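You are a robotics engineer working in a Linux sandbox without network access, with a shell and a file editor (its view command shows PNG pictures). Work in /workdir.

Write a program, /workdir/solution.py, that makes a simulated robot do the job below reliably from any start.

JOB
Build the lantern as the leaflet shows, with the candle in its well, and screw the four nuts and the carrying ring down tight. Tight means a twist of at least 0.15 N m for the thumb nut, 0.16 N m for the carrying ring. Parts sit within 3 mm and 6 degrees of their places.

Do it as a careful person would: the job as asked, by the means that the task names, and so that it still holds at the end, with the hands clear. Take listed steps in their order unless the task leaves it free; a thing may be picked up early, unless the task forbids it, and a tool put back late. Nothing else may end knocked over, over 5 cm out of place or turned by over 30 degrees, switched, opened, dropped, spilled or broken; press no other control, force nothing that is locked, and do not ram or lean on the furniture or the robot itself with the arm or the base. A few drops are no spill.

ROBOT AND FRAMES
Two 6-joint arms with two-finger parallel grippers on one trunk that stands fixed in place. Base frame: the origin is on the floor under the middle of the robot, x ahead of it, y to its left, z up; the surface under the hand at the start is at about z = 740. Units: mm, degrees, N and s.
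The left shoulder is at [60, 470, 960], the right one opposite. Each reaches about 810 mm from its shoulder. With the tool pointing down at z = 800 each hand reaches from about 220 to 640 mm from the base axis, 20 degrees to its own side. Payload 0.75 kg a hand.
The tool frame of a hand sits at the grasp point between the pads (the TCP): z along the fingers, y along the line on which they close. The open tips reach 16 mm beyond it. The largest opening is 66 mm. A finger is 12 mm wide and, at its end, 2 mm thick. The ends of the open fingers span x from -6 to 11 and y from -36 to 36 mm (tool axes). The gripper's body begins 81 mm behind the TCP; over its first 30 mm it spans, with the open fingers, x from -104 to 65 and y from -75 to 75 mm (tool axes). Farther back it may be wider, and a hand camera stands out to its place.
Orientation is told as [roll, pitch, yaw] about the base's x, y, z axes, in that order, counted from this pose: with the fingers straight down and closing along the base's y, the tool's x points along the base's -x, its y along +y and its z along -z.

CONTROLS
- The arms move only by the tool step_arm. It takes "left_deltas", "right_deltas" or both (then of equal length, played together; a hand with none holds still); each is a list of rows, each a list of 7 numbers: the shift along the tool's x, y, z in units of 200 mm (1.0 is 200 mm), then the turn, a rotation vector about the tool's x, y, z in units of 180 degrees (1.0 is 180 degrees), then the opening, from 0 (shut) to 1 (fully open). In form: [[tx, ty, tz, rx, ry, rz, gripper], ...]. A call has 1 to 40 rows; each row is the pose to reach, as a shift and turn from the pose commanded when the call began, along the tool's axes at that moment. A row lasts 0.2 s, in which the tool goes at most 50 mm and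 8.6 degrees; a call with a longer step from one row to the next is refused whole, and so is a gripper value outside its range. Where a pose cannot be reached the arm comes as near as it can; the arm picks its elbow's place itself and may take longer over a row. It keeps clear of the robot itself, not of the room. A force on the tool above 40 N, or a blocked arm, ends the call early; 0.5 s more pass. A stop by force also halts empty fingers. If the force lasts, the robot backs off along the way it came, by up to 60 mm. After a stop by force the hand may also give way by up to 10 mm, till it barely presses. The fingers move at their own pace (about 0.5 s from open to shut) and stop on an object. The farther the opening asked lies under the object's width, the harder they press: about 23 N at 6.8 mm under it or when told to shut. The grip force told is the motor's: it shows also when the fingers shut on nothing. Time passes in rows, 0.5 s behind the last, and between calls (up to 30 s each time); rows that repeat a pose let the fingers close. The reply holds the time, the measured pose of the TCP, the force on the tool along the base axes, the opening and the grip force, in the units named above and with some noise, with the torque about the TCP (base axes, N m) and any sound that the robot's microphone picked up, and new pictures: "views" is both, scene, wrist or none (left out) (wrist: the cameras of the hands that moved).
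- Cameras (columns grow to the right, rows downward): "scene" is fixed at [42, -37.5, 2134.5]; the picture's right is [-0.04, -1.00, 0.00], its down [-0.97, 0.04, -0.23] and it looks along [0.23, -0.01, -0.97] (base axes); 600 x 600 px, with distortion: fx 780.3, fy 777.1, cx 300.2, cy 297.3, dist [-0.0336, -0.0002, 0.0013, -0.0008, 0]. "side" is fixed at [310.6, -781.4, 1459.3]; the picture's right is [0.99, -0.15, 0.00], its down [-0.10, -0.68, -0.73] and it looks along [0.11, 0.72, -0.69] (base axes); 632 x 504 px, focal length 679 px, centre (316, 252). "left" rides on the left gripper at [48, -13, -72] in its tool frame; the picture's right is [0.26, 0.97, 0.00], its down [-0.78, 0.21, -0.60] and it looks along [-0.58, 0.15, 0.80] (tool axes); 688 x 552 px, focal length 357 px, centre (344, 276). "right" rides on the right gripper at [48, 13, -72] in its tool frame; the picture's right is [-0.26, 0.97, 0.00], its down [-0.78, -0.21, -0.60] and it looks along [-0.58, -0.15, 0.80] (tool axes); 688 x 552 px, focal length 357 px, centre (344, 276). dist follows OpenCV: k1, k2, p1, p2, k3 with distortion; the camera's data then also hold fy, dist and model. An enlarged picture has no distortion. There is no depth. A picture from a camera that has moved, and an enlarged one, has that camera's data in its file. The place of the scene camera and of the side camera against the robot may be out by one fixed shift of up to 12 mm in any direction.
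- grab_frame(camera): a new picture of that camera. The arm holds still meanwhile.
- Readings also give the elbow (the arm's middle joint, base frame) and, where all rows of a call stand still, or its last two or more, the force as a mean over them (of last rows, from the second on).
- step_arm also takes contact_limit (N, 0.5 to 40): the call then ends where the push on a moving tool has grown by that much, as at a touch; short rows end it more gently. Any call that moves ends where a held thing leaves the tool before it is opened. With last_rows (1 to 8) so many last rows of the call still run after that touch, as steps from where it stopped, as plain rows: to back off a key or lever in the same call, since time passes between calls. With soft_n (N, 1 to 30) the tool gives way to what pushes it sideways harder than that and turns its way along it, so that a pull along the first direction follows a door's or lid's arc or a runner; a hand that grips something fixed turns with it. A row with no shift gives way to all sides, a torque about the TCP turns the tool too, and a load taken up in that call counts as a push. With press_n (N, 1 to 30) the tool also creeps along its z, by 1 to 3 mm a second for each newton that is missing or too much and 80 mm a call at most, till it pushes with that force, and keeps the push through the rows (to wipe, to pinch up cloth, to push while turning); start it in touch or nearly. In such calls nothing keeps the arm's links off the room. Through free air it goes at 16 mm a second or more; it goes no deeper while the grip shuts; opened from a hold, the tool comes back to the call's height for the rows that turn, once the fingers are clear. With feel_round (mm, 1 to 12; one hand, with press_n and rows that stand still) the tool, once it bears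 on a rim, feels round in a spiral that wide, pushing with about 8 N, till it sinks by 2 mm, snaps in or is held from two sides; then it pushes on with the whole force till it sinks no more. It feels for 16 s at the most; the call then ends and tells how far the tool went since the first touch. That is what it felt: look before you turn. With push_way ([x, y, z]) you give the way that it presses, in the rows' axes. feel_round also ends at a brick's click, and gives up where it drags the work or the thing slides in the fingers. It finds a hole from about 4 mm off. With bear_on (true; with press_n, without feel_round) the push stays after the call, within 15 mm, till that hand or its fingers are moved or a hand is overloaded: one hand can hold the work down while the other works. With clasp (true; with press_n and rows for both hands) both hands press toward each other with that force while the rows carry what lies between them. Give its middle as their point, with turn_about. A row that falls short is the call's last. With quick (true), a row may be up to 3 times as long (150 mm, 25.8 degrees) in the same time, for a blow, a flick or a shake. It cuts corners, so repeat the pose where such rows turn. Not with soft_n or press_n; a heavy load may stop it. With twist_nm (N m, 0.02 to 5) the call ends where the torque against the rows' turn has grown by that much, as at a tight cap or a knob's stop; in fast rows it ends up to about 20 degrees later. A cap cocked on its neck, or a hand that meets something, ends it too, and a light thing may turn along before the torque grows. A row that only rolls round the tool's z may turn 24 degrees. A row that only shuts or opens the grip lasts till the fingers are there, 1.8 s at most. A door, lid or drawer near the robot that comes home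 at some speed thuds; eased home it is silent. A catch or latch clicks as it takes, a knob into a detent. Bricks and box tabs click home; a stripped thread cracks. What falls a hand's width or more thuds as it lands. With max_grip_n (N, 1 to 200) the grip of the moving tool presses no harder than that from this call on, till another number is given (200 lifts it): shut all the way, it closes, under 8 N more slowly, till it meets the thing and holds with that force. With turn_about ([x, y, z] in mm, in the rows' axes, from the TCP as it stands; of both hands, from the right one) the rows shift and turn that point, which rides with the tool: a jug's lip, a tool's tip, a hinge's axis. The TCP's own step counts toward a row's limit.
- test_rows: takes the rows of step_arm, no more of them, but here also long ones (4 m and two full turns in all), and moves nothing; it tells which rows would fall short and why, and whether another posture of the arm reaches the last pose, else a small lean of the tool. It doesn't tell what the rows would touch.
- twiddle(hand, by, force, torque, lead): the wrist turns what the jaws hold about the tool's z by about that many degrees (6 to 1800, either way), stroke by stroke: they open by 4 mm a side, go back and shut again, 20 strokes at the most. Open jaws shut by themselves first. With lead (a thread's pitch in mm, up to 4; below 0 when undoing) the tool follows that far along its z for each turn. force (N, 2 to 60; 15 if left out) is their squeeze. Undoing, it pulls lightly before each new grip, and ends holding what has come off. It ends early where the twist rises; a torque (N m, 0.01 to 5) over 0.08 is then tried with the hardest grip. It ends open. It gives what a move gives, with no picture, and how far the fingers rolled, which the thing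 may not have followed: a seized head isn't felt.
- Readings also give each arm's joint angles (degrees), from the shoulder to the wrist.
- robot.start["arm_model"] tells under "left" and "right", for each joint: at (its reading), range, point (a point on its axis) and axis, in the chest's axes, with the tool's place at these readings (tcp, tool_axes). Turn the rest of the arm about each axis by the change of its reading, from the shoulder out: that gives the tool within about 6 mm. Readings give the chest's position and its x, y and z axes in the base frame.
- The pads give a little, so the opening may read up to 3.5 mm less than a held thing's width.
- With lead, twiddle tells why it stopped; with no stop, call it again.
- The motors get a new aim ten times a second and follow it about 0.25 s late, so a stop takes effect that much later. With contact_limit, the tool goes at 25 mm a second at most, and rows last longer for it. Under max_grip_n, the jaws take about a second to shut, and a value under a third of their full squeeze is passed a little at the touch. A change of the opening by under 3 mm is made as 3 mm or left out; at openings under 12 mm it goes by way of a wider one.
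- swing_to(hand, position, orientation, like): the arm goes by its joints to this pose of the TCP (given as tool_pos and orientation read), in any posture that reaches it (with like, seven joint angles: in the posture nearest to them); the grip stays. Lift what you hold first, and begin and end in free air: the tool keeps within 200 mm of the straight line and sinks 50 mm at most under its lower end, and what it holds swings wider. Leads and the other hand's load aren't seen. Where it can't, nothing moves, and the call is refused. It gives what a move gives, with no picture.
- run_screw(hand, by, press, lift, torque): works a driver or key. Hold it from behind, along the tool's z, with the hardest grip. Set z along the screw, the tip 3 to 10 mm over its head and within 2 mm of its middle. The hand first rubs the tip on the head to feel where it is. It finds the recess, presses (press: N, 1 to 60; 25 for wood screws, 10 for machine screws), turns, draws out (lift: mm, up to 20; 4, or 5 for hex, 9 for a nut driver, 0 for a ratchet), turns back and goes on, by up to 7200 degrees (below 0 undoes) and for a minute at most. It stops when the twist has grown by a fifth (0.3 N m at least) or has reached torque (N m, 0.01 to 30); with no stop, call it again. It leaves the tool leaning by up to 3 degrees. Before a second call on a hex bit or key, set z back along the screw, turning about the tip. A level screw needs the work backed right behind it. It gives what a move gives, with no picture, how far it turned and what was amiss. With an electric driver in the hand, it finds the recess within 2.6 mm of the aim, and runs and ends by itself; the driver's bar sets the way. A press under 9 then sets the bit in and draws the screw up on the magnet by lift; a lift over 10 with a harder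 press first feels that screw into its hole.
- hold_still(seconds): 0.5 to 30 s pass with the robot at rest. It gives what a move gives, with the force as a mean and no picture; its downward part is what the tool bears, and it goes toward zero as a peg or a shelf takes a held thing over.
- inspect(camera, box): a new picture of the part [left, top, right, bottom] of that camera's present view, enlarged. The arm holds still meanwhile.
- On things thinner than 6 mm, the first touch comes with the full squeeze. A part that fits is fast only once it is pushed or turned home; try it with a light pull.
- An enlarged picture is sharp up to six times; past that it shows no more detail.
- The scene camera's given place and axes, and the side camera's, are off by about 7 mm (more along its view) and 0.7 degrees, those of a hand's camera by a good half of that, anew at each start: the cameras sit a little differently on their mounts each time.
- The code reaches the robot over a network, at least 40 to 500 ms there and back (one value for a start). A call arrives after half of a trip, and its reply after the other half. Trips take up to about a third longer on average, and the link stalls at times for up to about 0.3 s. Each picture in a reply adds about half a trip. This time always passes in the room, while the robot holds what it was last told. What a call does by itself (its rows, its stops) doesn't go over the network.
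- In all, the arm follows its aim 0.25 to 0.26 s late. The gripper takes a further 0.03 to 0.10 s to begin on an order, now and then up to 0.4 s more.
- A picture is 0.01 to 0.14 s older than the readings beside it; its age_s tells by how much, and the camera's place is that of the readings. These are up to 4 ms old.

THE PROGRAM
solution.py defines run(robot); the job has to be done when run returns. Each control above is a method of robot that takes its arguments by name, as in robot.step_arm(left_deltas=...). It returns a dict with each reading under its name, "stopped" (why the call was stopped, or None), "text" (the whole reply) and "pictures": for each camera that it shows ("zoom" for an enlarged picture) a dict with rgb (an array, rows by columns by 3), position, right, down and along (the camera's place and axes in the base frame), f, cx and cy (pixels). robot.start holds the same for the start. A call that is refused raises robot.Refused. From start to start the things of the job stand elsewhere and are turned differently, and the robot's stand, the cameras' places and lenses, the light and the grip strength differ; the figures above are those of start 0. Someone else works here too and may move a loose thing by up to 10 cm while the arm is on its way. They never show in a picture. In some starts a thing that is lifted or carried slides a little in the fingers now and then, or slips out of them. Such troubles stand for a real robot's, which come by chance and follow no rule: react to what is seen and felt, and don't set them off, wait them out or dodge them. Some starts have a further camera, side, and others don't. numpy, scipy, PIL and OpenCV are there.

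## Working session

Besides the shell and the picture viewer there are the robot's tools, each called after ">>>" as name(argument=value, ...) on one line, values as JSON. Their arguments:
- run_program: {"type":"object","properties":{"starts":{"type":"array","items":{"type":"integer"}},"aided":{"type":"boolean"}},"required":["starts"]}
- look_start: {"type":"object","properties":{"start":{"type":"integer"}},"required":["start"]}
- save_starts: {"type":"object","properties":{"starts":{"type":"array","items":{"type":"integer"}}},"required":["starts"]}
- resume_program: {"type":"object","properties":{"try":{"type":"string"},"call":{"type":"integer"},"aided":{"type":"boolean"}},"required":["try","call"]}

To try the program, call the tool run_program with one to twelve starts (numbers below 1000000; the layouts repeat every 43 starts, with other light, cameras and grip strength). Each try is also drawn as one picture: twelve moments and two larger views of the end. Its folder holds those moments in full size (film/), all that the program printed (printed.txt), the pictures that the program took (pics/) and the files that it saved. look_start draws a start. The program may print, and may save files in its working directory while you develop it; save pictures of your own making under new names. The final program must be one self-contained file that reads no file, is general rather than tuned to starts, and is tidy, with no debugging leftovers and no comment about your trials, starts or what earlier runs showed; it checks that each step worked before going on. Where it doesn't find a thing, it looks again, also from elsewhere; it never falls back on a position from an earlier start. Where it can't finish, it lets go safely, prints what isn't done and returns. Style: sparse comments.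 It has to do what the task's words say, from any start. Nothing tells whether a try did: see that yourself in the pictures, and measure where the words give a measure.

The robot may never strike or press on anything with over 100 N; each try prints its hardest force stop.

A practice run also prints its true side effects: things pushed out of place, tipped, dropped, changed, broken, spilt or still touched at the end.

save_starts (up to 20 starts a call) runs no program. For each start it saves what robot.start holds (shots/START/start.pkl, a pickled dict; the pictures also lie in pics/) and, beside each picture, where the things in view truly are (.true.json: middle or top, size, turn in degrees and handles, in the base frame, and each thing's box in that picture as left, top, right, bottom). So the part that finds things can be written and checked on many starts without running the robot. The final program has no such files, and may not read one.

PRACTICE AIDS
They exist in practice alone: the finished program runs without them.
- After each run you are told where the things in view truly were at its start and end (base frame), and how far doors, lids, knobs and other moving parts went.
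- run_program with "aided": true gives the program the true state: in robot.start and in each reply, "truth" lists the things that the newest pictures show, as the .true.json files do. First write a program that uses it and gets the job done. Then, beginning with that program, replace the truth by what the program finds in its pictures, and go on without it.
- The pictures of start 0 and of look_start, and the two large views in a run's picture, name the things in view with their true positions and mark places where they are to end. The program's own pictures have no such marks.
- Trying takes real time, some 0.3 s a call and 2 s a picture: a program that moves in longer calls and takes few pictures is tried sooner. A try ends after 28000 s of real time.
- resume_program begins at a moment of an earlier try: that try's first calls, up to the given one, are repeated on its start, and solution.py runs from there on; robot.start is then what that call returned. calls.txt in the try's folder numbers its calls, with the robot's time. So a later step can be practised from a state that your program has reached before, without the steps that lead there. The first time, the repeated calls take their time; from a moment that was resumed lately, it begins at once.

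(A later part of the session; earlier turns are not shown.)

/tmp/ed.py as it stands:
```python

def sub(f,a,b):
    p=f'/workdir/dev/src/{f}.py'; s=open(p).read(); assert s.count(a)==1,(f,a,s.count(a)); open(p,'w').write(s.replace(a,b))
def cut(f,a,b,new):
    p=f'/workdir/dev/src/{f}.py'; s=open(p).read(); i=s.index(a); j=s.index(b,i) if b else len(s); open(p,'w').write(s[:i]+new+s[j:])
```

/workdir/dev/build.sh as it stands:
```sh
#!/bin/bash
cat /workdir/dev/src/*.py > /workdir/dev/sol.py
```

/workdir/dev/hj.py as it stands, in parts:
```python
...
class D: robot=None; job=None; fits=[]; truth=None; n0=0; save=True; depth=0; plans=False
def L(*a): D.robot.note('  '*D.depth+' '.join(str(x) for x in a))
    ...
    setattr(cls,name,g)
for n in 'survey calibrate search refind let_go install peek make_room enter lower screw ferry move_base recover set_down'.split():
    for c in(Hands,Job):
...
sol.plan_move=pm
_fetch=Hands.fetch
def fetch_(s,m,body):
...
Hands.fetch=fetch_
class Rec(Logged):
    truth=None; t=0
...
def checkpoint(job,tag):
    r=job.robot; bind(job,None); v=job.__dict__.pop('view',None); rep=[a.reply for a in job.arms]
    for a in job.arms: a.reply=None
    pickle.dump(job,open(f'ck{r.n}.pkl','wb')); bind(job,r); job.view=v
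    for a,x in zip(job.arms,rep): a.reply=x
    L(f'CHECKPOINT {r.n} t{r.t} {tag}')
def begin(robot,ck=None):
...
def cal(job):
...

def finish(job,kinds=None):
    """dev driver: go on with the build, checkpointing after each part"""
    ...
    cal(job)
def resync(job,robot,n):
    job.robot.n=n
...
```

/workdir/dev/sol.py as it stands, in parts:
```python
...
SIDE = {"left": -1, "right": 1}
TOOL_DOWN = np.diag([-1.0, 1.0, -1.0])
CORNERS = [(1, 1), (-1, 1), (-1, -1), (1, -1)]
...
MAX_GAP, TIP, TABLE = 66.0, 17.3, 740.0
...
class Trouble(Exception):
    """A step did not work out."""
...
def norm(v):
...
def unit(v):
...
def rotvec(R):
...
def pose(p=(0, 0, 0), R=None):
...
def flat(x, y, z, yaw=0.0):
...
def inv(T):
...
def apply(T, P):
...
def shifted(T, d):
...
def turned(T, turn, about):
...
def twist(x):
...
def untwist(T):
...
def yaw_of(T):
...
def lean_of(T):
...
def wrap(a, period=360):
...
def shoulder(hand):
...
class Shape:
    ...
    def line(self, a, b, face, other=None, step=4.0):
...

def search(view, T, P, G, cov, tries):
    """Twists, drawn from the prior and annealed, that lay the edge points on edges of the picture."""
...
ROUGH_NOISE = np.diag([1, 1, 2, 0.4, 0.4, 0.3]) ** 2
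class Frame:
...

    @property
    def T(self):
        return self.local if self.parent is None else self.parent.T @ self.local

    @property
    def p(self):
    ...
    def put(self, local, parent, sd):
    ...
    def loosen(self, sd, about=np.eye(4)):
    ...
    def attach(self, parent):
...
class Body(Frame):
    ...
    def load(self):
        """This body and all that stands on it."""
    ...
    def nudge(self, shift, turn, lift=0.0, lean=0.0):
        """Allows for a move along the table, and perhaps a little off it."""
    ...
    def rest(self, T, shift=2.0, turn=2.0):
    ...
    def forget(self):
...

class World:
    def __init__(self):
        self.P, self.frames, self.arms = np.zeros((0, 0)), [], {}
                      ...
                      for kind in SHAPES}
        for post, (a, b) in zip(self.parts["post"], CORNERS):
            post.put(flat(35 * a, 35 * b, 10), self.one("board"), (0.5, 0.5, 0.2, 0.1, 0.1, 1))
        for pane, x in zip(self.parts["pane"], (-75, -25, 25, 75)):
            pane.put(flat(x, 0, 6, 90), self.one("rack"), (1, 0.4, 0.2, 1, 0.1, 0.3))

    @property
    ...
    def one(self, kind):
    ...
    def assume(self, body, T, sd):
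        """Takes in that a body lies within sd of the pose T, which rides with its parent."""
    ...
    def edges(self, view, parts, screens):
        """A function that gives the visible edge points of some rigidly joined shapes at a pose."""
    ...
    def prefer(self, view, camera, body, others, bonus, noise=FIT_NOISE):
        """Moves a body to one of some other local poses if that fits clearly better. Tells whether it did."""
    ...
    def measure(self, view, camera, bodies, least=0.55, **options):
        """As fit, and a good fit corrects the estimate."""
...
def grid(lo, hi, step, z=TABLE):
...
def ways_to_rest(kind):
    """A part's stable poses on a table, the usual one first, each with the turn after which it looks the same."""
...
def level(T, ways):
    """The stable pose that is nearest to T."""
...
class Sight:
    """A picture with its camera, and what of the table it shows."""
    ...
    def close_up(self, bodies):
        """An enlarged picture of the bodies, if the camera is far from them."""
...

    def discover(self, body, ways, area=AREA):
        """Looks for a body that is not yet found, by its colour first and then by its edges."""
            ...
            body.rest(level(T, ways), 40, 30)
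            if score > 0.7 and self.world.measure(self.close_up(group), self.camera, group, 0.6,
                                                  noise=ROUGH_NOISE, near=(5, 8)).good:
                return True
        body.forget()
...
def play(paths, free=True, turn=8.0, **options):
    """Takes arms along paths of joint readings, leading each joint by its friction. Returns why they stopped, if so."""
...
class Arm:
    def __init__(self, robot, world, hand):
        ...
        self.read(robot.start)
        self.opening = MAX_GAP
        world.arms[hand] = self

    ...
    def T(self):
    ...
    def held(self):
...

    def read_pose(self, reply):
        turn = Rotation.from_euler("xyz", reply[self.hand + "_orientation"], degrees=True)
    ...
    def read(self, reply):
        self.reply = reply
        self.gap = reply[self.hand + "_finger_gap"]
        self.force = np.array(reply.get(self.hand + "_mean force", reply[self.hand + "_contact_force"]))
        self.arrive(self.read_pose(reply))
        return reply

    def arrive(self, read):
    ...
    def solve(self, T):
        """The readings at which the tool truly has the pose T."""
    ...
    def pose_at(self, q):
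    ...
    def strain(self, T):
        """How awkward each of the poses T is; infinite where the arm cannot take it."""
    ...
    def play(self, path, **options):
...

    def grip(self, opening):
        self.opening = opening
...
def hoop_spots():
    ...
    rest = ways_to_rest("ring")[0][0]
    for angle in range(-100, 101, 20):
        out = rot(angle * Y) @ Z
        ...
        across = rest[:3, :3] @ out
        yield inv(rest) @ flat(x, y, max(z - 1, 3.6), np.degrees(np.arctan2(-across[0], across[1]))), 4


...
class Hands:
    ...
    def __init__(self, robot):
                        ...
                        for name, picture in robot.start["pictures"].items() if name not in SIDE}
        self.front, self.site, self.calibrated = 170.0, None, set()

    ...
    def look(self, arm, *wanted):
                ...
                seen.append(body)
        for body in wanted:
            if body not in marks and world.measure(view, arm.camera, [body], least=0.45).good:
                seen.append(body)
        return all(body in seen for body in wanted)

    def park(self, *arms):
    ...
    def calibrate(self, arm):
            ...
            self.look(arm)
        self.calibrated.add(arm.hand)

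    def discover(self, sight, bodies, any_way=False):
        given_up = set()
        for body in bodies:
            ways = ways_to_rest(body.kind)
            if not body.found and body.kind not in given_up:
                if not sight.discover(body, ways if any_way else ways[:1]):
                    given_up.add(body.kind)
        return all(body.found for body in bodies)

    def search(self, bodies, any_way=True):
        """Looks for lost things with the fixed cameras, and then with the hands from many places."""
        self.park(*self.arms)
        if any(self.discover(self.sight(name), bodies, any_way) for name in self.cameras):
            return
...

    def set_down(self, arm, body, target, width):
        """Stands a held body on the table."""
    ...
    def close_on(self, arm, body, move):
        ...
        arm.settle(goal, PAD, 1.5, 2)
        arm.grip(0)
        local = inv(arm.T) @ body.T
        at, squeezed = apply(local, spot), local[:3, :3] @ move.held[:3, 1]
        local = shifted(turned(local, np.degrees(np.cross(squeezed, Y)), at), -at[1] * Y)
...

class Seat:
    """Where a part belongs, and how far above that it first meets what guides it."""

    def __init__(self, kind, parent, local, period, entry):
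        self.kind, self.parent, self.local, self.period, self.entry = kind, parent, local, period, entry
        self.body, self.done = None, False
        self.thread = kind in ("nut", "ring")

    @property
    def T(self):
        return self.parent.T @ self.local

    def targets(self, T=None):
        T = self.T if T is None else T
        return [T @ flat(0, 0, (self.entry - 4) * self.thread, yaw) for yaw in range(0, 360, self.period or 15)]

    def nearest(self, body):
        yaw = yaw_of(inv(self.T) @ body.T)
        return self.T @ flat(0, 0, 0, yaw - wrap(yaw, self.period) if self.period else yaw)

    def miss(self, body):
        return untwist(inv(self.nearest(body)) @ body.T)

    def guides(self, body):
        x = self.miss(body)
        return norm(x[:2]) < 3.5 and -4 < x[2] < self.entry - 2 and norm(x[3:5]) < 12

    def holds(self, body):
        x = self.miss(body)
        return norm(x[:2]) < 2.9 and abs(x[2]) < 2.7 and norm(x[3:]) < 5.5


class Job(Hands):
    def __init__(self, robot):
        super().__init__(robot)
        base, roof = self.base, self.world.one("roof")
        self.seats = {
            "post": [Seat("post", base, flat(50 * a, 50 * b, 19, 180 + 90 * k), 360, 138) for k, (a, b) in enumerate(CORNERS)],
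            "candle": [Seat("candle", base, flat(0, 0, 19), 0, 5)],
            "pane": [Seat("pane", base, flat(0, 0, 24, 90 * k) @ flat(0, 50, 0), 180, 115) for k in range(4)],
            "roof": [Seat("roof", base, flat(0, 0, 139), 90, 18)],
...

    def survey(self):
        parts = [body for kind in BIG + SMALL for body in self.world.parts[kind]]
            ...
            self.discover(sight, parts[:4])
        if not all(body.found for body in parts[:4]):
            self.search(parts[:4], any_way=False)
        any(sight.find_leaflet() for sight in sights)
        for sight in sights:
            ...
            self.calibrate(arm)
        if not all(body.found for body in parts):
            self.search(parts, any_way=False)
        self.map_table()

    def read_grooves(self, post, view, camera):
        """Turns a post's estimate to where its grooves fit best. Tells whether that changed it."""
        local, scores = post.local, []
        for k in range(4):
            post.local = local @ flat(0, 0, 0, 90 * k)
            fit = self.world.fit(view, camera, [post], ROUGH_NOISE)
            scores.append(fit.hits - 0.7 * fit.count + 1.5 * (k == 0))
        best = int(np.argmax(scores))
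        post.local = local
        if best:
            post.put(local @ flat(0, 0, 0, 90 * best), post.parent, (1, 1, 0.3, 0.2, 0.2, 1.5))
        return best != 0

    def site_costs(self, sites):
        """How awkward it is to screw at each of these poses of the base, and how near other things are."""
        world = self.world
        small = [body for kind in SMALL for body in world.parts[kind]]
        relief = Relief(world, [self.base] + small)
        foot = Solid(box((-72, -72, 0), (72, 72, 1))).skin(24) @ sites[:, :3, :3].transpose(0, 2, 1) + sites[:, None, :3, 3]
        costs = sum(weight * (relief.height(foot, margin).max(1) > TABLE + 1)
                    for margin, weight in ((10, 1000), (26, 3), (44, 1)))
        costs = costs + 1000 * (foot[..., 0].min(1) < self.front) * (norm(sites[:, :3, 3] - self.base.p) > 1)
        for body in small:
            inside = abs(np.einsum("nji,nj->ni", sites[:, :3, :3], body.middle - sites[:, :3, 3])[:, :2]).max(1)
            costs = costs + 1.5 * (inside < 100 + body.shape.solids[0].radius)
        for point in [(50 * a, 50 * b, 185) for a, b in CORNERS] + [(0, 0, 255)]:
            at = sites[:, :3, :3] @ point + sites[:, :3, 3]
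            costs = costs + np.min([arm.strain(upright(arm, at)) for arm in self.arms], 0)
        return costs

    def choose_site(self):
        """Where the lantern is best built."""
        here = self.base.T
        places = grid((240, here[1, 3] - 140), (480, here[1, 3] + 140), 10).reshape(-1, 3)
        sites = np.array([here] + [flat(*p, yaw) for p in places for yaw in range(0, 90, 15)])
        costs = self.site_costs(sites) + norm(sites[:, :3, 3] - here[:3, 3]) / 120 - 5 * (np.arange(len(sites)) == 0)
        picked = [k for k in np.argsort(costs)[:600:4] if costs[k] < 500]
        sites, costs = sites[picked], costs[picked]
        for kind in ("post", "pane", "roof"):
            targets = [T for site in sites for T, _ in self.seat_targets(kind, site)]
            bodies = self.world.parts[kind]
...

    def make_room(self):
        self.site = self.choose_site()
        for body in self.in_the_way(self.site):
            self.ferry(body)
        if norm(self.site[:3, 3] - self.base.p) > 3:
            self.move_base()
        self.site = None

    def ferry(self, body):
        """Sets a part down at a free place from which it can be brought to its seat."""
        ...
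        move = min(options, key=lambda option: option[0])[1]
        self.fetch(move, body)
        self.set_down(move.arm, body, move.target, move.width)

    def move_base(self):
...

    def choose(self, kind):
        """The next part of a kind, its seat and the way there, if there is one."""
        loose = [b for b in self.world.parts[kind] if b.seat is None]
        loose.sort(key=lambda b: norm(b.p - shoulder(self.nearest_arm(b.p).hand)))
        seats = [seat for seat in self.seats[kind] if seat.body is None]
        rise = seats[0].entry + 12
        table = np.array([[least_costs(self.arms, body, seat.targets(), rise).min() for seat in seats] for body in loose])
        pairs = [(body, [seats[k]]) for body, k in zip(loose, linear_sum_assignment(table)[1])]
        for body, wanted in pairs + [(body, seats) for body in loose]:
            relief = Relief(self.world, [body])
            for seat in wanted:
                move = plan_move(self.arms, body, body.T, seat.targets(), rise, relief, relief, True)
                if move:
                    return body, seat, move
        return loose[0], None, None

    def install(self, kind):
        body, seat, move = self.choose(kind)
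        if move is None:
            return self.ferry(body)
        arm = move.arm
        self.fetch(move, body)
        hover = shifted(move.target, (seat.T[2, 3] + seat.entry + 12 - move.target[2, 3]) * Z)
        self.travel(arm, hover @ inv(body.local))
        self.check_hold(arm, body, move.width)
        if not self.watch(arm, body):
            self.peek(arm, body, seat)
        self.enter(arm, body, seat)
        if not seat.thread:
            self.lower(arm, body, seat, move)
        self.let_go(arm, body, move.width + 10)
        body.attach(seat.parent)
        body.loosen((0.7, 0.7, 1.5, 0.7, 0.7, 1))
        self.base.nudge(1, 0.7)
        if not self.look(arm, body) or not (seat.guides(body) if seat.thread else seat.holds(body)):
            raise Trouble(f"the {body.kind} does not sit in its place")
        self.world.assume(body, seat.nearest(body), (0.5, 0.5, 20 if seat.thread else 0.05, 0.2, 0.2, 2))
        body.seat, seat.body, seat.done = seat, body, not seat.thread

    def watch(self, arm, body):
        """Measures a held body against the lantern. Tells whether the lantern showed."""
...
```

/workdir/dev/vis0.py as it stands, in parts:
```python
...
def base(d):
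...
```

```bash
cd /workdir; python3 - <<'EOF'
exec(open('/tmp/ed.py').read())
sub('60_plan','''        yield inv(rest) @ flat(x, y, max(z - 1, 3.6), np.degrees(np.arctan2(-across[0], across[1]))), 4
''','''        for height in (3.6, 5.2, 7):
            yield inv(rest) @ flat(x, y, height, np.degrees(np.arctan2(-across[0], across[1]))), 3 + abs(height - z + 1) / 2
''')
sub('60_plan','for angle in range(-100, 101, 20):','for angle in range(-100, 101, 25):')
EOF
bash dev/build.sh; cat > /tmp/r.py <<'EOF'
import sys; sys.path.insert(0,'/workdir/dev')
from hj import *
job=pickle.load(open('/workdir/runs/024_start15/ck737.pkl','rb'))
D.robot=type('R',(),dict(note=lambda s,*a:print(*a),n=0,t=0))()
def f(s,m,b): print(m.arm.hand,m.cost,m.width,180-lean_of(b.T@m.taken),180-lean_of(m.target@m.held),m.target); o=job.can_take(b,m.target); print(o.arm.hand,o.cost,180-lean_of(m.target@o.taken),180-lean_of(o.target@o.held),(o.target@o.held)[2,0]); sys.exit()
Hands.fetch=f
job.ferry(job.world.one('ring'))
EOF
time python3 /tmp/r.py; python3 -c "
import pickle
d=pickle.load(open('/workdir/shots/0/start.pkl','rb'))
for j in d['arm_model']['left']['joints']: print(j)"
```

```text
> ferry ring
right 10.37031279547039 6 31.898386781005854 31.0 [[   0.87    0.14    0.48  380.95]
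 [   0.5    -0.24   -0.83 -140.85]
 [   0.      0.96   -0.28  754.6 ]
 [   0.      0.      0.      1.  ]]
right 11.707917492347097 41.00000000000003 64.96636767784268 0.9060584631018307
real	0m3.339s
user	0m3.437s
sys	0m0.176s
Traceback (most recent call last):
  File "<string>", line 4, in <module>
    for j in d['arm_model']['left']['joints']: print(j)
             ~~~~~~~~~~~~~~~~~~~~~~^^^^^^^^^^
KeyError: 'joints'
```

```bash
cd /workdir; cp -r dev/src dev/src_v1; python3 - <<'EOF'
exec(open('/tmp/ed.py').read())
# ---- world: seats live with the world
sub('40_world','''        for post, (a, b) in zip(self.parts["post"], CORNERS):
            post.put(flat(35 * a, 35 * b, 10), self.one("board"), (0.5, 0.5, 0.2, 0.1, 0.1, 1))
        for pane, x in zip(self.parts["pane"], (-75, -25, 25, 75)):
            pane.put(flat(x, 0, 6, 90), self.one("rack"), (1, 0.4, 0.2, 1, 0.1, 0.3))
''','''        base, roof, board, rack = map(self.one, ("base", "roof", "board", "rack"))
        self.seats = {
            "post": [Seat("post", base, flat(50 * a, 50 * b, 19, 180 + 90 * k), 360, 138) for k, (a, b) in enumerate(CORNERS)],
            "candle": [Seat("candle", base, flat(0, 0, 19), 0, 5)],
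            "pane": [Seat("pane", base, flat(0, 0, 24, 90 * k) @ flat(0, 50, 0), 180, 115) for k in range(4)],
            "roof": [Seat("roof", base, flat(0, 0, 139), 90, 18)],
            "cowl": [Seat("cowl", roof, flat(0, 0, 44), 0, 24)],
            "nut": [Seat("nut", base, flat(50 * a, 50 * b, 147), 0, 10) for a, b in CORNERS],
            "ring": [Seat("ring", roof, flat(0, 0, 60), 0, 8)]}
        self.slots = {"post": [Seat("post", board, flat(35 * a, 35 * b, 10), 90, 26) for a, b in CORNERS],
                      "pane": [Seat("pane", rack, flat(x, 0, 6, 90), 180, 14) for x in (-75, -25, 25, 75)]}
        for kind, sd in (("post", (0.5, 0.5, 0.2, 0.1, 0.1, 1)), ("pane", (1, 0.4, 0.2, 1, 0.1, 0.3))):
            for body, slot in zip(self.parts[kind], self.slots[kind]):
                body.put(slot.local, slot.parent, sd)
''')
sub('40_world','''class World:
''','''class Seat:
    """Where a part belongs, and how far above that it first meets what guides it."""

    def __init__(self, kind, parent, local, period, entry):
        self.kind, self.parent, self.local, self.period, self.entry = kind, parent, local, period, entry
        self.thread, self.tight = kind in ("nut", "ring"), False

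    @property
    def T(self):
        return self.parent.T @ self.local

    @property
    def body(self):
        return next((b for b in self.parent.world.parts[self.kind] if b.seat is self), None)

    @property
    def done(self):
        return self.body is not None and self.tight == self.thread

    @property
    def empty(self):
        return not any(b.found and b.parent not in b.world.tools and norm(b.p - self.T[:3, 3]) < 15
                       for b in self.parent.world.parts[self.kind])

    def targets(self, T=None):
        T = self.T if T is None else T
        return [T @ flat(0, 0, (self.entry - 4) * self.thread, yaw) for yaw in range(0, 360, self.period or 15)]

    def nearest(self, body):
        yaw = yaw_of(inv(self.T) @ body.T)
        return self.T @ flat(0, 0, 0, yaw - wrap(yaw, self.period) if self.period else yaw)

    def miss(self, body):
        return untwist(inv(self.nearest(body)) @ body.T)

    def sunk(self, body):
        """How far the highest corner of a body's foot has gone in."""
        P = body.shape.points
        return self.entry - apply(inv(self.T) @ body.T, P[P[:, 2] < 0.1])[:, 2].max()

    def guides(self, body):
        x = self.miss(body)
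        return norm(x[:2]) < 3.5 and 2 < self.sunk(body) < self.entry + 4 and norm(x[3:5]) < 12 and abs(x[5]) < 25

    def holds(self, body):
        x = self.miss(body)
        return norm(x[:2]) < 2.9 and abs(x[2]) < 2.7 and norm(x[3:]) < 5.5

    def takes(self, body):
        return self.guides(body) if self.thread else self.holds(body)


class World:
''')
# ---- find
sub('45_find','''    def discover(self, body, ways''','''    def confirms(self, body, least=0.6, near=None):
        group = body.load()
        return self.world.measure(self.close_up(group), self.camera, group, least, noise=ROUGH_NOISE, near=near).good

    def finds_in(self, body, seats):
        """Looks for a lost body in some seats or slots."""
        for seat in seats:
            body.put(seat.local @ flat(0, 0, 4 * seat.thread), seat.parent, (0.7, 0.7, 2.5, 0.7, 0.7, 2))
            body.found = True
            if self.confirms(body, 0.7):
                return True
        body.forget()
        return False

    def track(self, body):
        """Finds a body that was pushed away, with all that stands on it, by its edges."""
        start, trials = body.T, []
        for shift in grid((-90, -90), (91, 91), 45, 0).reshape(-1, 3):
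            body.rest(shifted(start, shift), 40, 20)
            fit = self.world.fit(self.view, self.camera, body.load(), ROUGH_NOISE, (20, 12))
            trials.append((fit.hits / (fit.count + 15), body.T @ twist(fit.x)))
        body.rest(level(max(trials, key=lambda t: t[0])[1], ways_to_rest(body.kind)), 20, 10)
        if not self.confirms(body, near=(4, 4)):
            body.rest(start, 6, 4)

    def discover(self, body, ways''')
sub('45_find','''            if score > 0.7 and self.world.measure(self.close_up(group), self.camera, group, 0.6,
                                                  noise=ROUGH_NOISE, near=(5, 8)).good:
''','''            if score > 0.7 and self.confirms(body, near=(5, 8)):
''')
# ---- arm
sub('50_arm','''        self.opening = MAX_GAP
''','''        self.opening, self.width = MAX_GAP, 0.0
''')
sub('50_arm','''    def read_pose(self, reply):''','''    @property
    def gripping(self):
        return self.opening == 0 and max(self.width - 4.5, 0.6) < self.gap < self.width + 2.5

    def read_pose(self, reply):''')
sub('50_arm','''        self.arrive(self.read_pose(reply))
        return reply''','''        self.torque = reply[self.hand + "_moment"][2]
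        self.arrive(self.read_pose(reply))
        return reply''')
sub('50_arm','''        self.reply = reply
''','')
sub('50_arm','''    def grip(self, opening):''','''    def shut(self, width):
        self.width = width
        self.grip(0)

    def rise(self, height):
        self.move(self.pose_at(raised(self, self.T, self.T[2, 3] + height)), step=15)

    def grip(self, opening):''')
# ---- hands
sub('70_hands','''        for body in wanted:
            if body not in marks and''','''        for body in wanted:
            if body.kind == "pane" and body.parent is arm.tool:
                pivots = [turned(body.local, angle * Y, PAD) for angle in both_ways(4, 8, 13, 18)[1:]]
                world.prefer(view, arm.camera, body, pivots, 6)
            if body not in marks and''')
cut('70_hands','    def discover(self, sight','    def search(','''    def discover(self, sight, bodies, any_way=False):
        world, given_up = self.world, set()
        for body in bodies:
            if not body.found and body.kind not in given_up:
                ways = ways_to_rest(body.kind)
                seats = [s for s in world.slots.get(body.kind, []) + world.seats.get(body.kind, []) if any_way and s.empty]
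                if not (sight.discover(body, ways if any_way else ways[:1]) or sight.finds_in(body, seats)):
                    given_up.add(body.kind)
        return all(body.found for body in bodies)

''')
cut('70_hands','    def set_down',None,'''    def read_grooves(self, post, view, camera):
        """Turns a post's estimate to where its grooves fit best. Tells whether that changed it."""
        others = [post.local @ flat(0, 0, 0, yaw) for yaw in (90, 180, 270)]
        changed = self.world.prefer(view, camera, post, others, 1.5, ROUGH_NOISE)
        if changed:
            post.put(post.local, post.parent, (1, 1, 0.3, 0.2, 0.2, 1.5))
        return changed

    def set_down(self, arm, body, target):
        """Stands a held body on the table."""
        self.travel(arm, shifted(target, 25 * Z) @ inv(body.local))
        self.check_hold(arm, body)
        self.slacken(body, 2)
        self.look(arm, body)
        T = target @ inv(body.local)
        arm.move(shifted(T, 3 * Z), step=10)
        arm.sway(T, PAD, (1, 2), (0, 0), rows=2, lead_in=arm.line(T, 2))
        self.let_go(arm, body, arm.width + 14)
        body.rest(level(body.T, ways_to_rest(body.kind)), 3, 4)
        if not self.look(arm, body):
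            self.refind(arm, body)

    def approach(self, arm, body, T, alone=True):
        """Brings a hand to T, over a body, and makes sure that the body is still there."""
        before = body.T
        self.travel(arm, T, alone)
        body.nudge(1.5, 1.5)
        if not self.look(arm, body):
            self.refind(arm, body)
        if body.kind == "post":
            self.read_grooves(body, self.view, arm.camera)
        if norm(body.p - before[:3, 3]) > 12 or norm(rotvec(inv(before) @ body.T)) > 15:
            raise Moved(f"the {body.kind} has moved")

    def reach_for(self, move, body):
        goal = body.T @ move.taken
        move.arm.opening = move.opening
        self.approach(move.arm, body, shifted(goal, standoff(body, body.T, goal) * Z))

    def refind(self, arm, body):
        """Looks round the place where a body should have been."""
        body.nudge(10, 8)
        if not self.look(arm, body):
            body.forget()
            self.discover(Sight(self.world, self.view, arm.camera), [body])
            raise Moved(f"the {body.kind} is not where it was")

    def close_on(self, move, body):
        arm, goal = move.arm, body.T @ move.taken
        self.origin = body.T
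        arm.move(shifted(goal, 4 * Z), step=18)
        arm.move(goal, step=3)
        arm.settle(goal, PAD, 1.5, 2)
        arm.shut(move.width)
        if not arm.gripping:
            body.nudge(5, 5)
            raise Trouble(f"the {body.kind} was not grasped")
        local = inv(arm.T) @ body.T
        at, squeezed = apply(local @ move.held, PAD), local[:3, :3] @ move.held[:3, 1]
        local = shifted(turned(local, np.degrees(np.cross(squeezed, Y)), at), -at[1] * Y)
        body.put(local, arm.tool, np.zeros(6))
        self.slacken(body, 1.5)

    def lift(self, arm, body):
        arm.move(shifted(arm.T, (34 if body.kind in ("pane", "post") else 22) * Z), step=15)
        self.check_hold(arm, body)

    @staticmethod
    def slacken(body, by):
        """Allows for a held body's shifting and turning between the pads."""
        turn = 0.4 if body.kind in ("nut", "cowl") else 1.0
        body.loosen(by * np.array([0.8, 0.25, 0.6, turn, turn, 0.5 * turn]), inv(body.local) @ pose(PAD))

    @staticmethod
    def check_hold(arm, body):
        if not arm.gripping:
            raise Trouble(f"the {body.kind} is not in the fingers")

    def let_go(self, arm, body, opening):
        """Eases off, opens and draws the hand up."""
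        arm.play([arm.q], free=False)
        body.attach(None)
        arm.grip(min(opening, MAX_GAP))
        arm.move(shifted(arm.T, standoff(body, body.T, arm.T) * Z), step=15)
''')
sub('70_hands','self.front, self.site, self.calibrated = 170.0, None, set()','self.front, self.origin = 170.0, None')
sub('70_hands','        self.calibrated.add(arm.hand)\n','')
# ---- job
cut('80_job','class Seat:','    def survey','''class Job(Hands):
    def __init__(self, robot):
        super().__init__(robot)
        self.seats = self.world.seats
        self.site, self.surveyed, self.sited = None, False, False

''')
cut('80_job','        self.map_table()\n','    def site_costs','''        self.map_table()
        self.surveyed = True

''')
sub('80_job','''    def make_room(self):
        self.site = self.choose_site()
''','''    def make_room(self):
        self.search([body for kind in BIG + SMALL for body in self.world.parts[kind]])
        self.site = self.choose_site()
''')
sub('80_job','''        self.site = None

    def ferry''','''        self.site, self.sited = None, True

    def ferry''')
sub('70_hands','''        self.park(*self.arms)
        if any(self.discover(self.sight''','''        if all(body.found for body in bodies):
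            return
        self.park(*self.arms)
        if any(self.discover(self.sight''')
sub('80_job','''        if not all(body.found for body in parts[:4]):
            self.search(parts[:4], any_way=False)
''','''        self.search(parts[:4], any_way=False)
''')
sub('80_job','''        if not all(body.found for body in parts):
            self.search(parts, any_way=False)
''','''        self.search(parts, any_way=False)
''')
sub('80_job','''        self.fetch(move, body)
        self.set_down(move.arm, body, move.target, move.width)
''','''        self.reach_for(move, body)
        self.close_on(move, body)
        self.lift(move.arm, body)
        self.set_down(move.arm, body, move.target)

    def rerack(self, pane):
        """Moves a pane to a slot of the rack from which it can be brought to its seat."""
        relief, options = Relief(self.world, [pane]), []
        for slot in self.world.slots["pane"]:
            move = slot.empty and plan_move(self.arms, pane, pane.T, slot.targets(), 30, relief, relief)
            onward = move and self.can_take(pane, move.target)
            if onward:
                options.append((0.5 * move.cost + onward.cost, move, slot))
        if not options:
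            raise Trouble("a pane cannot be reached")
        _, move, slot = min(options, key=lambda option: option[0])
        self.reach_for(move, pane)
        self.close_on(move, pane)
        self.insert(move.arm, pane, slot, move.target)
''')
sub('80_job','''            arm.grip(0)
            self.check_hold(arm, base, grasps.width)
''','''            arm.shut(grasps.width)
            self.check_hold(arm, base)
''')
cut('80_job','    def choose(self, kind)',None,'''    def choose(self, kind):
        """The next part of a kind, its seat and the way there, if there is one."""
        loose = [b for b in self.world.parts[kind] if b.seat is None]
        self.search(loose)
        loose.sort(key=lambda b: norm(b.p - shoulder(self.nearest_arm(b.p).hand)))
        seats = [seat for seat in self.seats[kind] if seat.body is None]
        rise = seats[0].entry + 12
        table = np.array([[least_costs(self.arms, body, seat.targets(), rise).min() for seat in seats] for body in loose])
        pairs = [(body, seat) for body in loose for seat in seats if norm((body.p - seat.T[:3, 3])[:2]) < 15]
        pairs += [(body, seats[k]) for body, k in zip(loose, linear_sum_assignment(table)[1])]
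        for body, seat in pairs + [(body, seat) for body in loose for seat in seats]:
            relief = Relief(self.world, [body])
            move = plan_move(self.arms, body, body.T, seat.targets(), rise, relief, relief, True)
            if move:
                return body, seat, move
        return loose[0], None, None

    def install(self, kind):
        body, seat, move = self.choose(kind)
        if move is None:
            return self.rerack(body) if kind == "pane" else self.ferry(body)
        self.reach_for(move, body)
        if not seat.takes(body):
            self.close_on(move, body)
            self.insert(move.arm, body, seat, move.target)
        body.attach(seat.parent)
        self.world.assume(body, seat.nearest(body), (0.5, 0.5, 20 if seat.thread else 0.05, 0.2, 0.2, 2))
        body.seat = seat

    def insert(self, arm, body, seat, target):
        """Brings a held body into a seat or slot, lets go and checks that it stays."""
        if not seat.guides(body):
            self.lift(arm, body)
            self.travel(arm, shifted(target, (seat.T[2, 3] + seat.entry + 12 - target[2, 3]) * Z) @ inv(body.local))
            if not self.watch(arm, body, seat):
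                self.peek(arm, body, seat)
            self.enter(arm, body, seat)
        if not seat.thread:
            self.lower(arm, body, seat)
        self.let_go(arm, body, arm.width + 10)
        body.attach(seat.parent)
        body.loosen((0.7, 0.7, 1.5, 0.7, 0.7, 1))
        seat.parent.nudge(1, 0.7) if seat.parent.parent is None else self.base.nudge(1, 0.7)
        if not self.look(arm, body):
            self.refind(arm, body)
        if not seat.takes(body):
            raise Trouble(f"the {body.kind} does not sit in its place")

    def watch(self, arm, body, seat):
        """Measures a held body against what it goes into. Tells whether that showed."""
        self.check_hold(arm, body)
        holder = seat.parent.parent or seat.parent
        holder.nudge(1.0, 0.7)
        for by in (1, 4, 9):
            self.slacken(body, by)
            self.look(arm, body)
            if body in self.seen:
                return holder in self.seen
        raise Trouble(f"the {body.kind} was not seen in the hand")

    def peek(self, arm, body, seat):
        """Steps back to see past a held body."""
        here, holder = arm.T, seat.parent.parent or seat.parent
        back = -unit(arm.camera.T[:3, 2] * (1, 1, 0))
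        for far in (90, 150):
            self.travel(arm, arm.pose_at(raised(arm, shifted(here, far * back), here[2, 3] + 5)))
            holder.nudge(far / 30, far / 50)
            if self.look(arm, holder):
                return self.travel(arm, self.over(body, seat, seat.entry + 12))
        raise Trouble(f"the {holder.kind} was not seen")

    @staticmethod
    def over(body, seat, height):
        """The tool's pose with the held body so high above its seat."""
        return shifted(seat.nearest(body), height * Z) @ inv(body.local)

    def enter(self, arm, body, seat):
        """Sways a held body on the rod, grooves or well until it sinks in."""
        twist_by, depth, ease = 2.0 * (body.kind in ("pane", "roof")), 4.5 if seat.entry > 12 else 2.5, 0
        for attempt in range(14):
            foot = body.local[:3, 3]
            arm.settle(self.over(body, seat, seat.entry + 5), foot, 1.3, 3)
            T = self.over(body, seat, seat.entry + ease)
            arm.sway(T, foot, (0.5, 3.5), (2, min(5 + attempt, 9)), (0, twist_by), lead_in=arm.line(T, 2))
            ease += np.clip((arm.force[2] - 4.5) / 3, -1, 1.5)
            for _ in range(3):
                bearing = arm.force[2] > 4.5
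                self.watch(arm, body, seat)
                if seat.guides(body) and seat.sunk(body) > depth:
                    return
                if bearing or seat.sunk(body) > depth:
                    break
                T = self.over(body, seat, seat.entry - seat.sunk(body) - 2)
                arm.sway(T, foot, (1, 3), (1.5, 3), (0, twist_by / 2), 6, arm.line(T, 2))
            for _ in range(3):
                if seat.miss(body)[2] < seat.entry + 7:
                    arm.move(shifted(arm.T, (seat.entry + 14 - seat.miss(body)[2]) * Z), step=6)
            self.watch(arm, body, seat)
        raise Trouble(f"the {body.kind} did not go in")

    def lower(self, arm, body, seat):
        """Slides a held body down its guide and works it home."""
        for attempt in range(14):
            height, middle = seat.miss(body)[2], apply(body.local, body.shape.middle)
            T = self.over(body, seat, max(height - 3, 0) if body.kind == "post" else 0)
            if height > 16:
                arm.move(self.over(body, seat, 8), step=12, free=False, contact_limit=14)
            elif body.kind != "post" or height < 3.3:
                arm.sway(self.over(body, seat, 0), middle, (1, 3), (0, 1.5), rows=4, lead_in=arm.line(T, 3))
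            elif attempt % 2 or attempt == 0:
                arm.sway(self.over(body, seat, 5), middle, (0, 2.5), (1, 3), (2.5, 1), 18, arm.line(T, 3))
            else:
                arm.grip(arm.width + 4)
                arm.sway(arm.T, middle, (0, 0), (5, 5))
                arm.move(T)
                arm.grip(0)
                body.loosen((0.5, 0.5, 3, 1, 1, 1))
            self.watch(arm, body, seat)
            if seat.miss(body)[2] < 1.5:
                return
            if norm(seat.miss(body)[:2]) > 8:
                break
        raise Trouble(f"the {body.kind} did not go home")

    @staticmethod
    def stroke_start(arm, seat, height=0.0):
        """The tool's pose with the wrist wound back and its axis on that of a nut or the ring."""
        body, way = seat.body, SIDE[arm.hand]
        at = apply(seat.T, (0, 0, max(seat.miss(body)[2], 0) + height + (5.5 if body.kind == "ring" else 7)))
        q = arm.solve(upright(arm, at) @ arm.wrist.local @ arm.tool.local)
        q[5] = -158 * way
        if body.kind == "ring":
            askew = wrap(yaw_of(arm.pose_at(q) @ TOOL_DOWN) - yaw_of(body.T) - 68, 180) + 68
            q[5] += way * np.clip(askew, 0, 136)
        return arm.pose_at(q)

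    def screw(self, seat):
        """Turns a nut or the ring down stroke by stroke, and then tightens it slowly."""
        body, ring = seat.body, seat.kind == "ring"
        arm = min(self.arms, key=lambda arm: arm.strain(upright(arm, body.p + 20 * Z)))
        width, opening, span, clear = (24, 50, 180, 55) if ring else (20.5, 31, 316, 26)
        arm.opening, stopped = opening, None
        self.approach(arm, body, self.stroke_start(arm, seat, clear))
        arm.move(self.stroke_start(arm, seat, 4), step=12)
        for _ in range(18):
            arm.settle(self.stroke_start(arm, seat), PAD, 1.2, 4)
            arm.shut(width)
            self.check_hold(arm, body)
            start = arm.q[5]
            twisted = self.tighten(arm) if stopped else 0
            stopped = twisted > 0.1 if stopped else arm.roll(span, 12, twist_nm=0.15)
            by = abs(arm.q[5] - start)
            body.local = body.local @ flat(0, 0, -by / 360, -by)
            body.loosen((0.2, 0.2, 0.5, 0.3, 0.3, 4 + 6 * bool(stopped)))
            arm.grip(opening)
            if twisted < TIGHT:
                arm.roll(-by, 23.5)
            self.base.nudge(1.5, 1 + 3 * bool(stopped))
            if not self.look(arm, body):
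                self.refind(arm, body)
            if twisted >= TIGHT and seat.holds(body):
                seat.tight = True
                return arm.rise(clear + 20)
        raise Trouble(f"the {body.kind} did not come tight")

    @staticmethod
    def tighten(arm):
        """Turns on in small steps until the twist is ample or the pads slip. Returns the twist held."""
        torques = []
        while len(torques) < 10 and (len(torques) < 3 or np.mean(torques[-3:]) < TIGHT + 0.035):
            arm.roll(4, 1.5)
            torques.append(arm.torque)
        return np.convolve(torques, np.ones(3) / 3, "valid").max()

    def put_back(self, arm, body):
        slots = [slot for slot in self.world.slots.get(body.kind, []) if slot.empty]
        slot = min(slots, key=lambda slot: norm(slot.T[:3, 3] - self.origin[:3, 3]), default=None)
        if slot and norm(slot.T[:3, 3] - self.origin[:3, 3]) < 15:
            self.insert(arm, body, slot, self.origin)
        elif self.origin[2, 3] < TABLE + 25:
            self.set_down(arm, body, self.origin)
        else:
            self.insert(arm, body, min(self.seats[body.kind], key=lambda seat: norm(seat.T[:3, 3] - self.origin[:3, 3])), self.origin)

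    def free_hands(self):
        """Leaves a held part on its guide or where it came from, and raises the hands."""
        for arm in self.arms:
            body = arm.held
            if body and not arm.gripping:
                body.forget()
            elif body and any(seat.guides(body) for seat in self.seats[body.kind] + self.world.slots.get(body.kind, [])):
                self.let_go(arm, body, arm.width + 10)
                body.attach(self.base if norm((body.p - self.base.p)[:2]) < 90 else None)
                body.loosen((1, 1, 8, 2, 2, 2))
                self.look(arm, body)
            elif body:
                self.put_back(arm, body)
            if arm.opening == 0:
                arm.play([arm.q], free=False)
                arm.grip(min(arm.gap + 12, MAX_GAP))
                arm.rise(50)

    def recover(self):
        self.free_hands()
        self.park(*self.arms)
        if self.base.found:
            self.base.nudge(3, 2)
            sight = self.sight("scene")
            if not sight.confirms(self.base, 0.5):
                sight.track(self.base)

    def unfinished(self):
        return [seat for seats in self.seats.values() for seat in seats if not seat.done]

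    def advance(self):
        kind = self.unfinished()[0].kind
        started = [seat for seat in self.unfinished() if seat.body is not None]
        if not self.surveyed:
            self.survey()
        elif not self.sited:
            self.make_room()
        elif started:
            self.screw(started[0])
        else:
            self.install(kind)

    def build(self):
        step, setbacks = self.advance, 0
        while self.unfinished() and setbacks < 12:
            try:
                step()
                step = self.advance
            except Trouble as trouble:
                print(trouble)
                setbacks += 1
                step = self.advance if isinstance(trouble, Moved) else self.recover
        self.park(*self.arms)


def run(robot):
    Job(robot).build()
''')
sub('80_job','class Job(Hands):','TIGHT = 0.185\n\n\nclass Job(Hands):')
EOF
python3 - <<'EOF'
s=open('/workdir/dev/hj.py').read()
s=s.replace("for n in 'survey calibrate search refind let_go install peek make_room enter lower screw ferry move_base recover set_down'.split():","for n in 'survey calibrate refind install peek make_room enter lower screw ferry rerack move_base recover put_back set_down'.split():")
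a=s.index('_fetch=Hands.fetch'); b=s.index('class Rec')
s=s[:a]+'''_fetch=Hands.reach_for
def fetch_(s,m,body):
    L(f'PLAN {body.kind} {m.arm.hand} cost {m.cost:.1f} tilt {180-lean_of(body.T@m.taken):.0f}/{180-lean_of(m.target@m.held):.0f} camz {(m.target@m.held)[2,0]:.2f} w{m.width} spot {np.round(apply(m.held,PAD)).tolist()} to {np.round(m.target[:3,3]).tolist()}'); return _fetch(s,m,body)
Hands.reach_for=fetch_
_tg=Job.tighten
def tg(arm):
    r=_tg(arm); L(f'TIGHTEN {r:.3f}'); D.tq.append(round(float(r),2)); return r
Job.tighten=staticmethod(tg); D.tq=[]
_rg=Hands.read_grooves
def rg(s,*a):
    r=_rg(s,*a)
    if r and s.surveyed: L('GROOVES changed')
    return r
Hands.read_grooves=rg
_adv=Job.advance
def adv(s):
    tag=s.unfinished()[0].kind if s.sited else 'prep'; _adv(s); checkpoint(s,tag)
    if D.stop and D.stop(s): raise KeyboardInterrupt
Job.advance=adv; D.stop=None
'''+s[b:]
s=s.replace("; rep=[a.reply for a in job.arms]\n    for a in job.arms: a.reply=None\n","\n").replace("    for a,x in zip(job.arms,rep): a.reply=x\n","")
a=s.index('def finish'); b=s.index('def resync')
s=s[:a]+'''def finish(job,stop=None):
    D.stop=stop
    import builtins; sol.print=lambda *a,**k:(None if isinstance(a[0],Trouble) else builtins.print(*a))
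    try: job.build(); print('DONE' if not job.unfinished() else 'NOT DONE '+job.unfinished()[0].kind,f't{D.robot.t:.0f}',D.tq)
    except KeyboardInterrupt: print('stopped')
    except Exception as e: L(traceback.format_exc()); print(repr(e))
    cal(job)
'''+s[b:]
open('/workdir/dev/hj.py','w').write(s)
EOF
bash dev/build.sh; python3 -m pyflakes dev/sol.py 2>&1 | head; cat dev/dry.py dev/dryall.sh
```

```text
python3.13: No module named pyflakes
# kinematic dry run of the planning on the saved layouts
import sys; sys.path.insert(0,'/workdir/dev')
from h import *
class Fake:
    def __init__(s,st): s.start=st
def setup(n):
    st,tp=saved(n); job=Job(Fake(st)); w=job.world; r=np.random.default_rng(n)
    for k in('base','rack','board','roof','candle','cowl'):
        w.one(k).rest([T for kk,T,_ in tp if kk==k][0])
    for p,yaw in zip(w.parts['post'],(90,0,0,-90)): pass
    for p in w.parts['post']:
        T=min([T for k,T,_ in tp if k=='post'],key=lambda T:norm(T[:3,3]-p.p)); p.local=inv(w.one('board').T)@T
    dx,dy=w.one('rack').p[:2]-(455,150); job.front=195+dx
    w.one('leaflet').rest(flat(640+dx,dy+50,TABLE))
    nuts=[T for k,T,_ in tp if k=='nut']
    def free():
        while 1:
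            p=np.array([r.uniform(225,340)+dx,r.uniform(-380,300)+dy,TABLE])
            if Relief(w).height(p,34)<TABLE+1: return p
    for b,T in zip(w.parts['nut'],nuts): b.rest(T)
    for b in w.parts['nut'][len(nuts):]: b.rest(flat(*free()))
    w.one('ring').rest(flat(*free(),r.uniform(0,360))@ways_to_rest('ring')[0][0])
    for a in job.arms: a.arrive(forward(a.hand,PARKED))
    job.map_table()
    return job
def d(move,T): return f"{move.arm.hand[0]}{move.cost:.0f}/{180-lean_of(T@move.taken):.0f}"
def dry(n):
    job=setup(n); o=[f'{n}:']; t=time.time()
    def fetch(move,body): o.append(f'f-{body.kind}')
    job.fetch=fetch; job.set_down=lambda arm,body,T,w: body.rest(T)
    def mb():
        c,way,holds=plan_carry(job.arms,job.base,job.site,Relief(job.world,[job.base]))
        o.append(f'B{job.site[0,3]:.0f},{job.site[1,3]:.0f},{yaw_of(job.site):.0f} c{c:.0f}'); job.base.rest(way[-1])
    job.move_base=mb
    try:
        job.make_room()
        for kind,seats in job.seats.items():
            k=0
            while any(s.body is None for s in seats):
                k+=1; assert k<7
                body,seat,move=job.choose(kind)
                if move is None: job.ferry(body); continue
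                if move.cost>(17 if kind=='ring' else 7): o.append(kind+':'+d(move,body.T))
                body.put(inv(seat.parent.T)@move.target,seat.parent,np.ones(6)); body.seat=seat; seat.body=body
    except Exception as e: o.append(f'FAIL {e!r}')
    print(' '.join(o),f'{time.time()-t:.0f}s',flush=True)
if __name__=='__main__':
    for n in map(int,sys.argv[1:]): dry(n)
export OMP_NUM_THREADS=1; cd /workdir; (python3 dev/dry.py $(seq 0 21) > /tmp/d1.txt 2>&1 &  python3 dev/dry.py $(seq 22 42) > /tmp/d2.txt 2>&1; wait); cat /tmp/d1.txt /tmp/d2.txt
```

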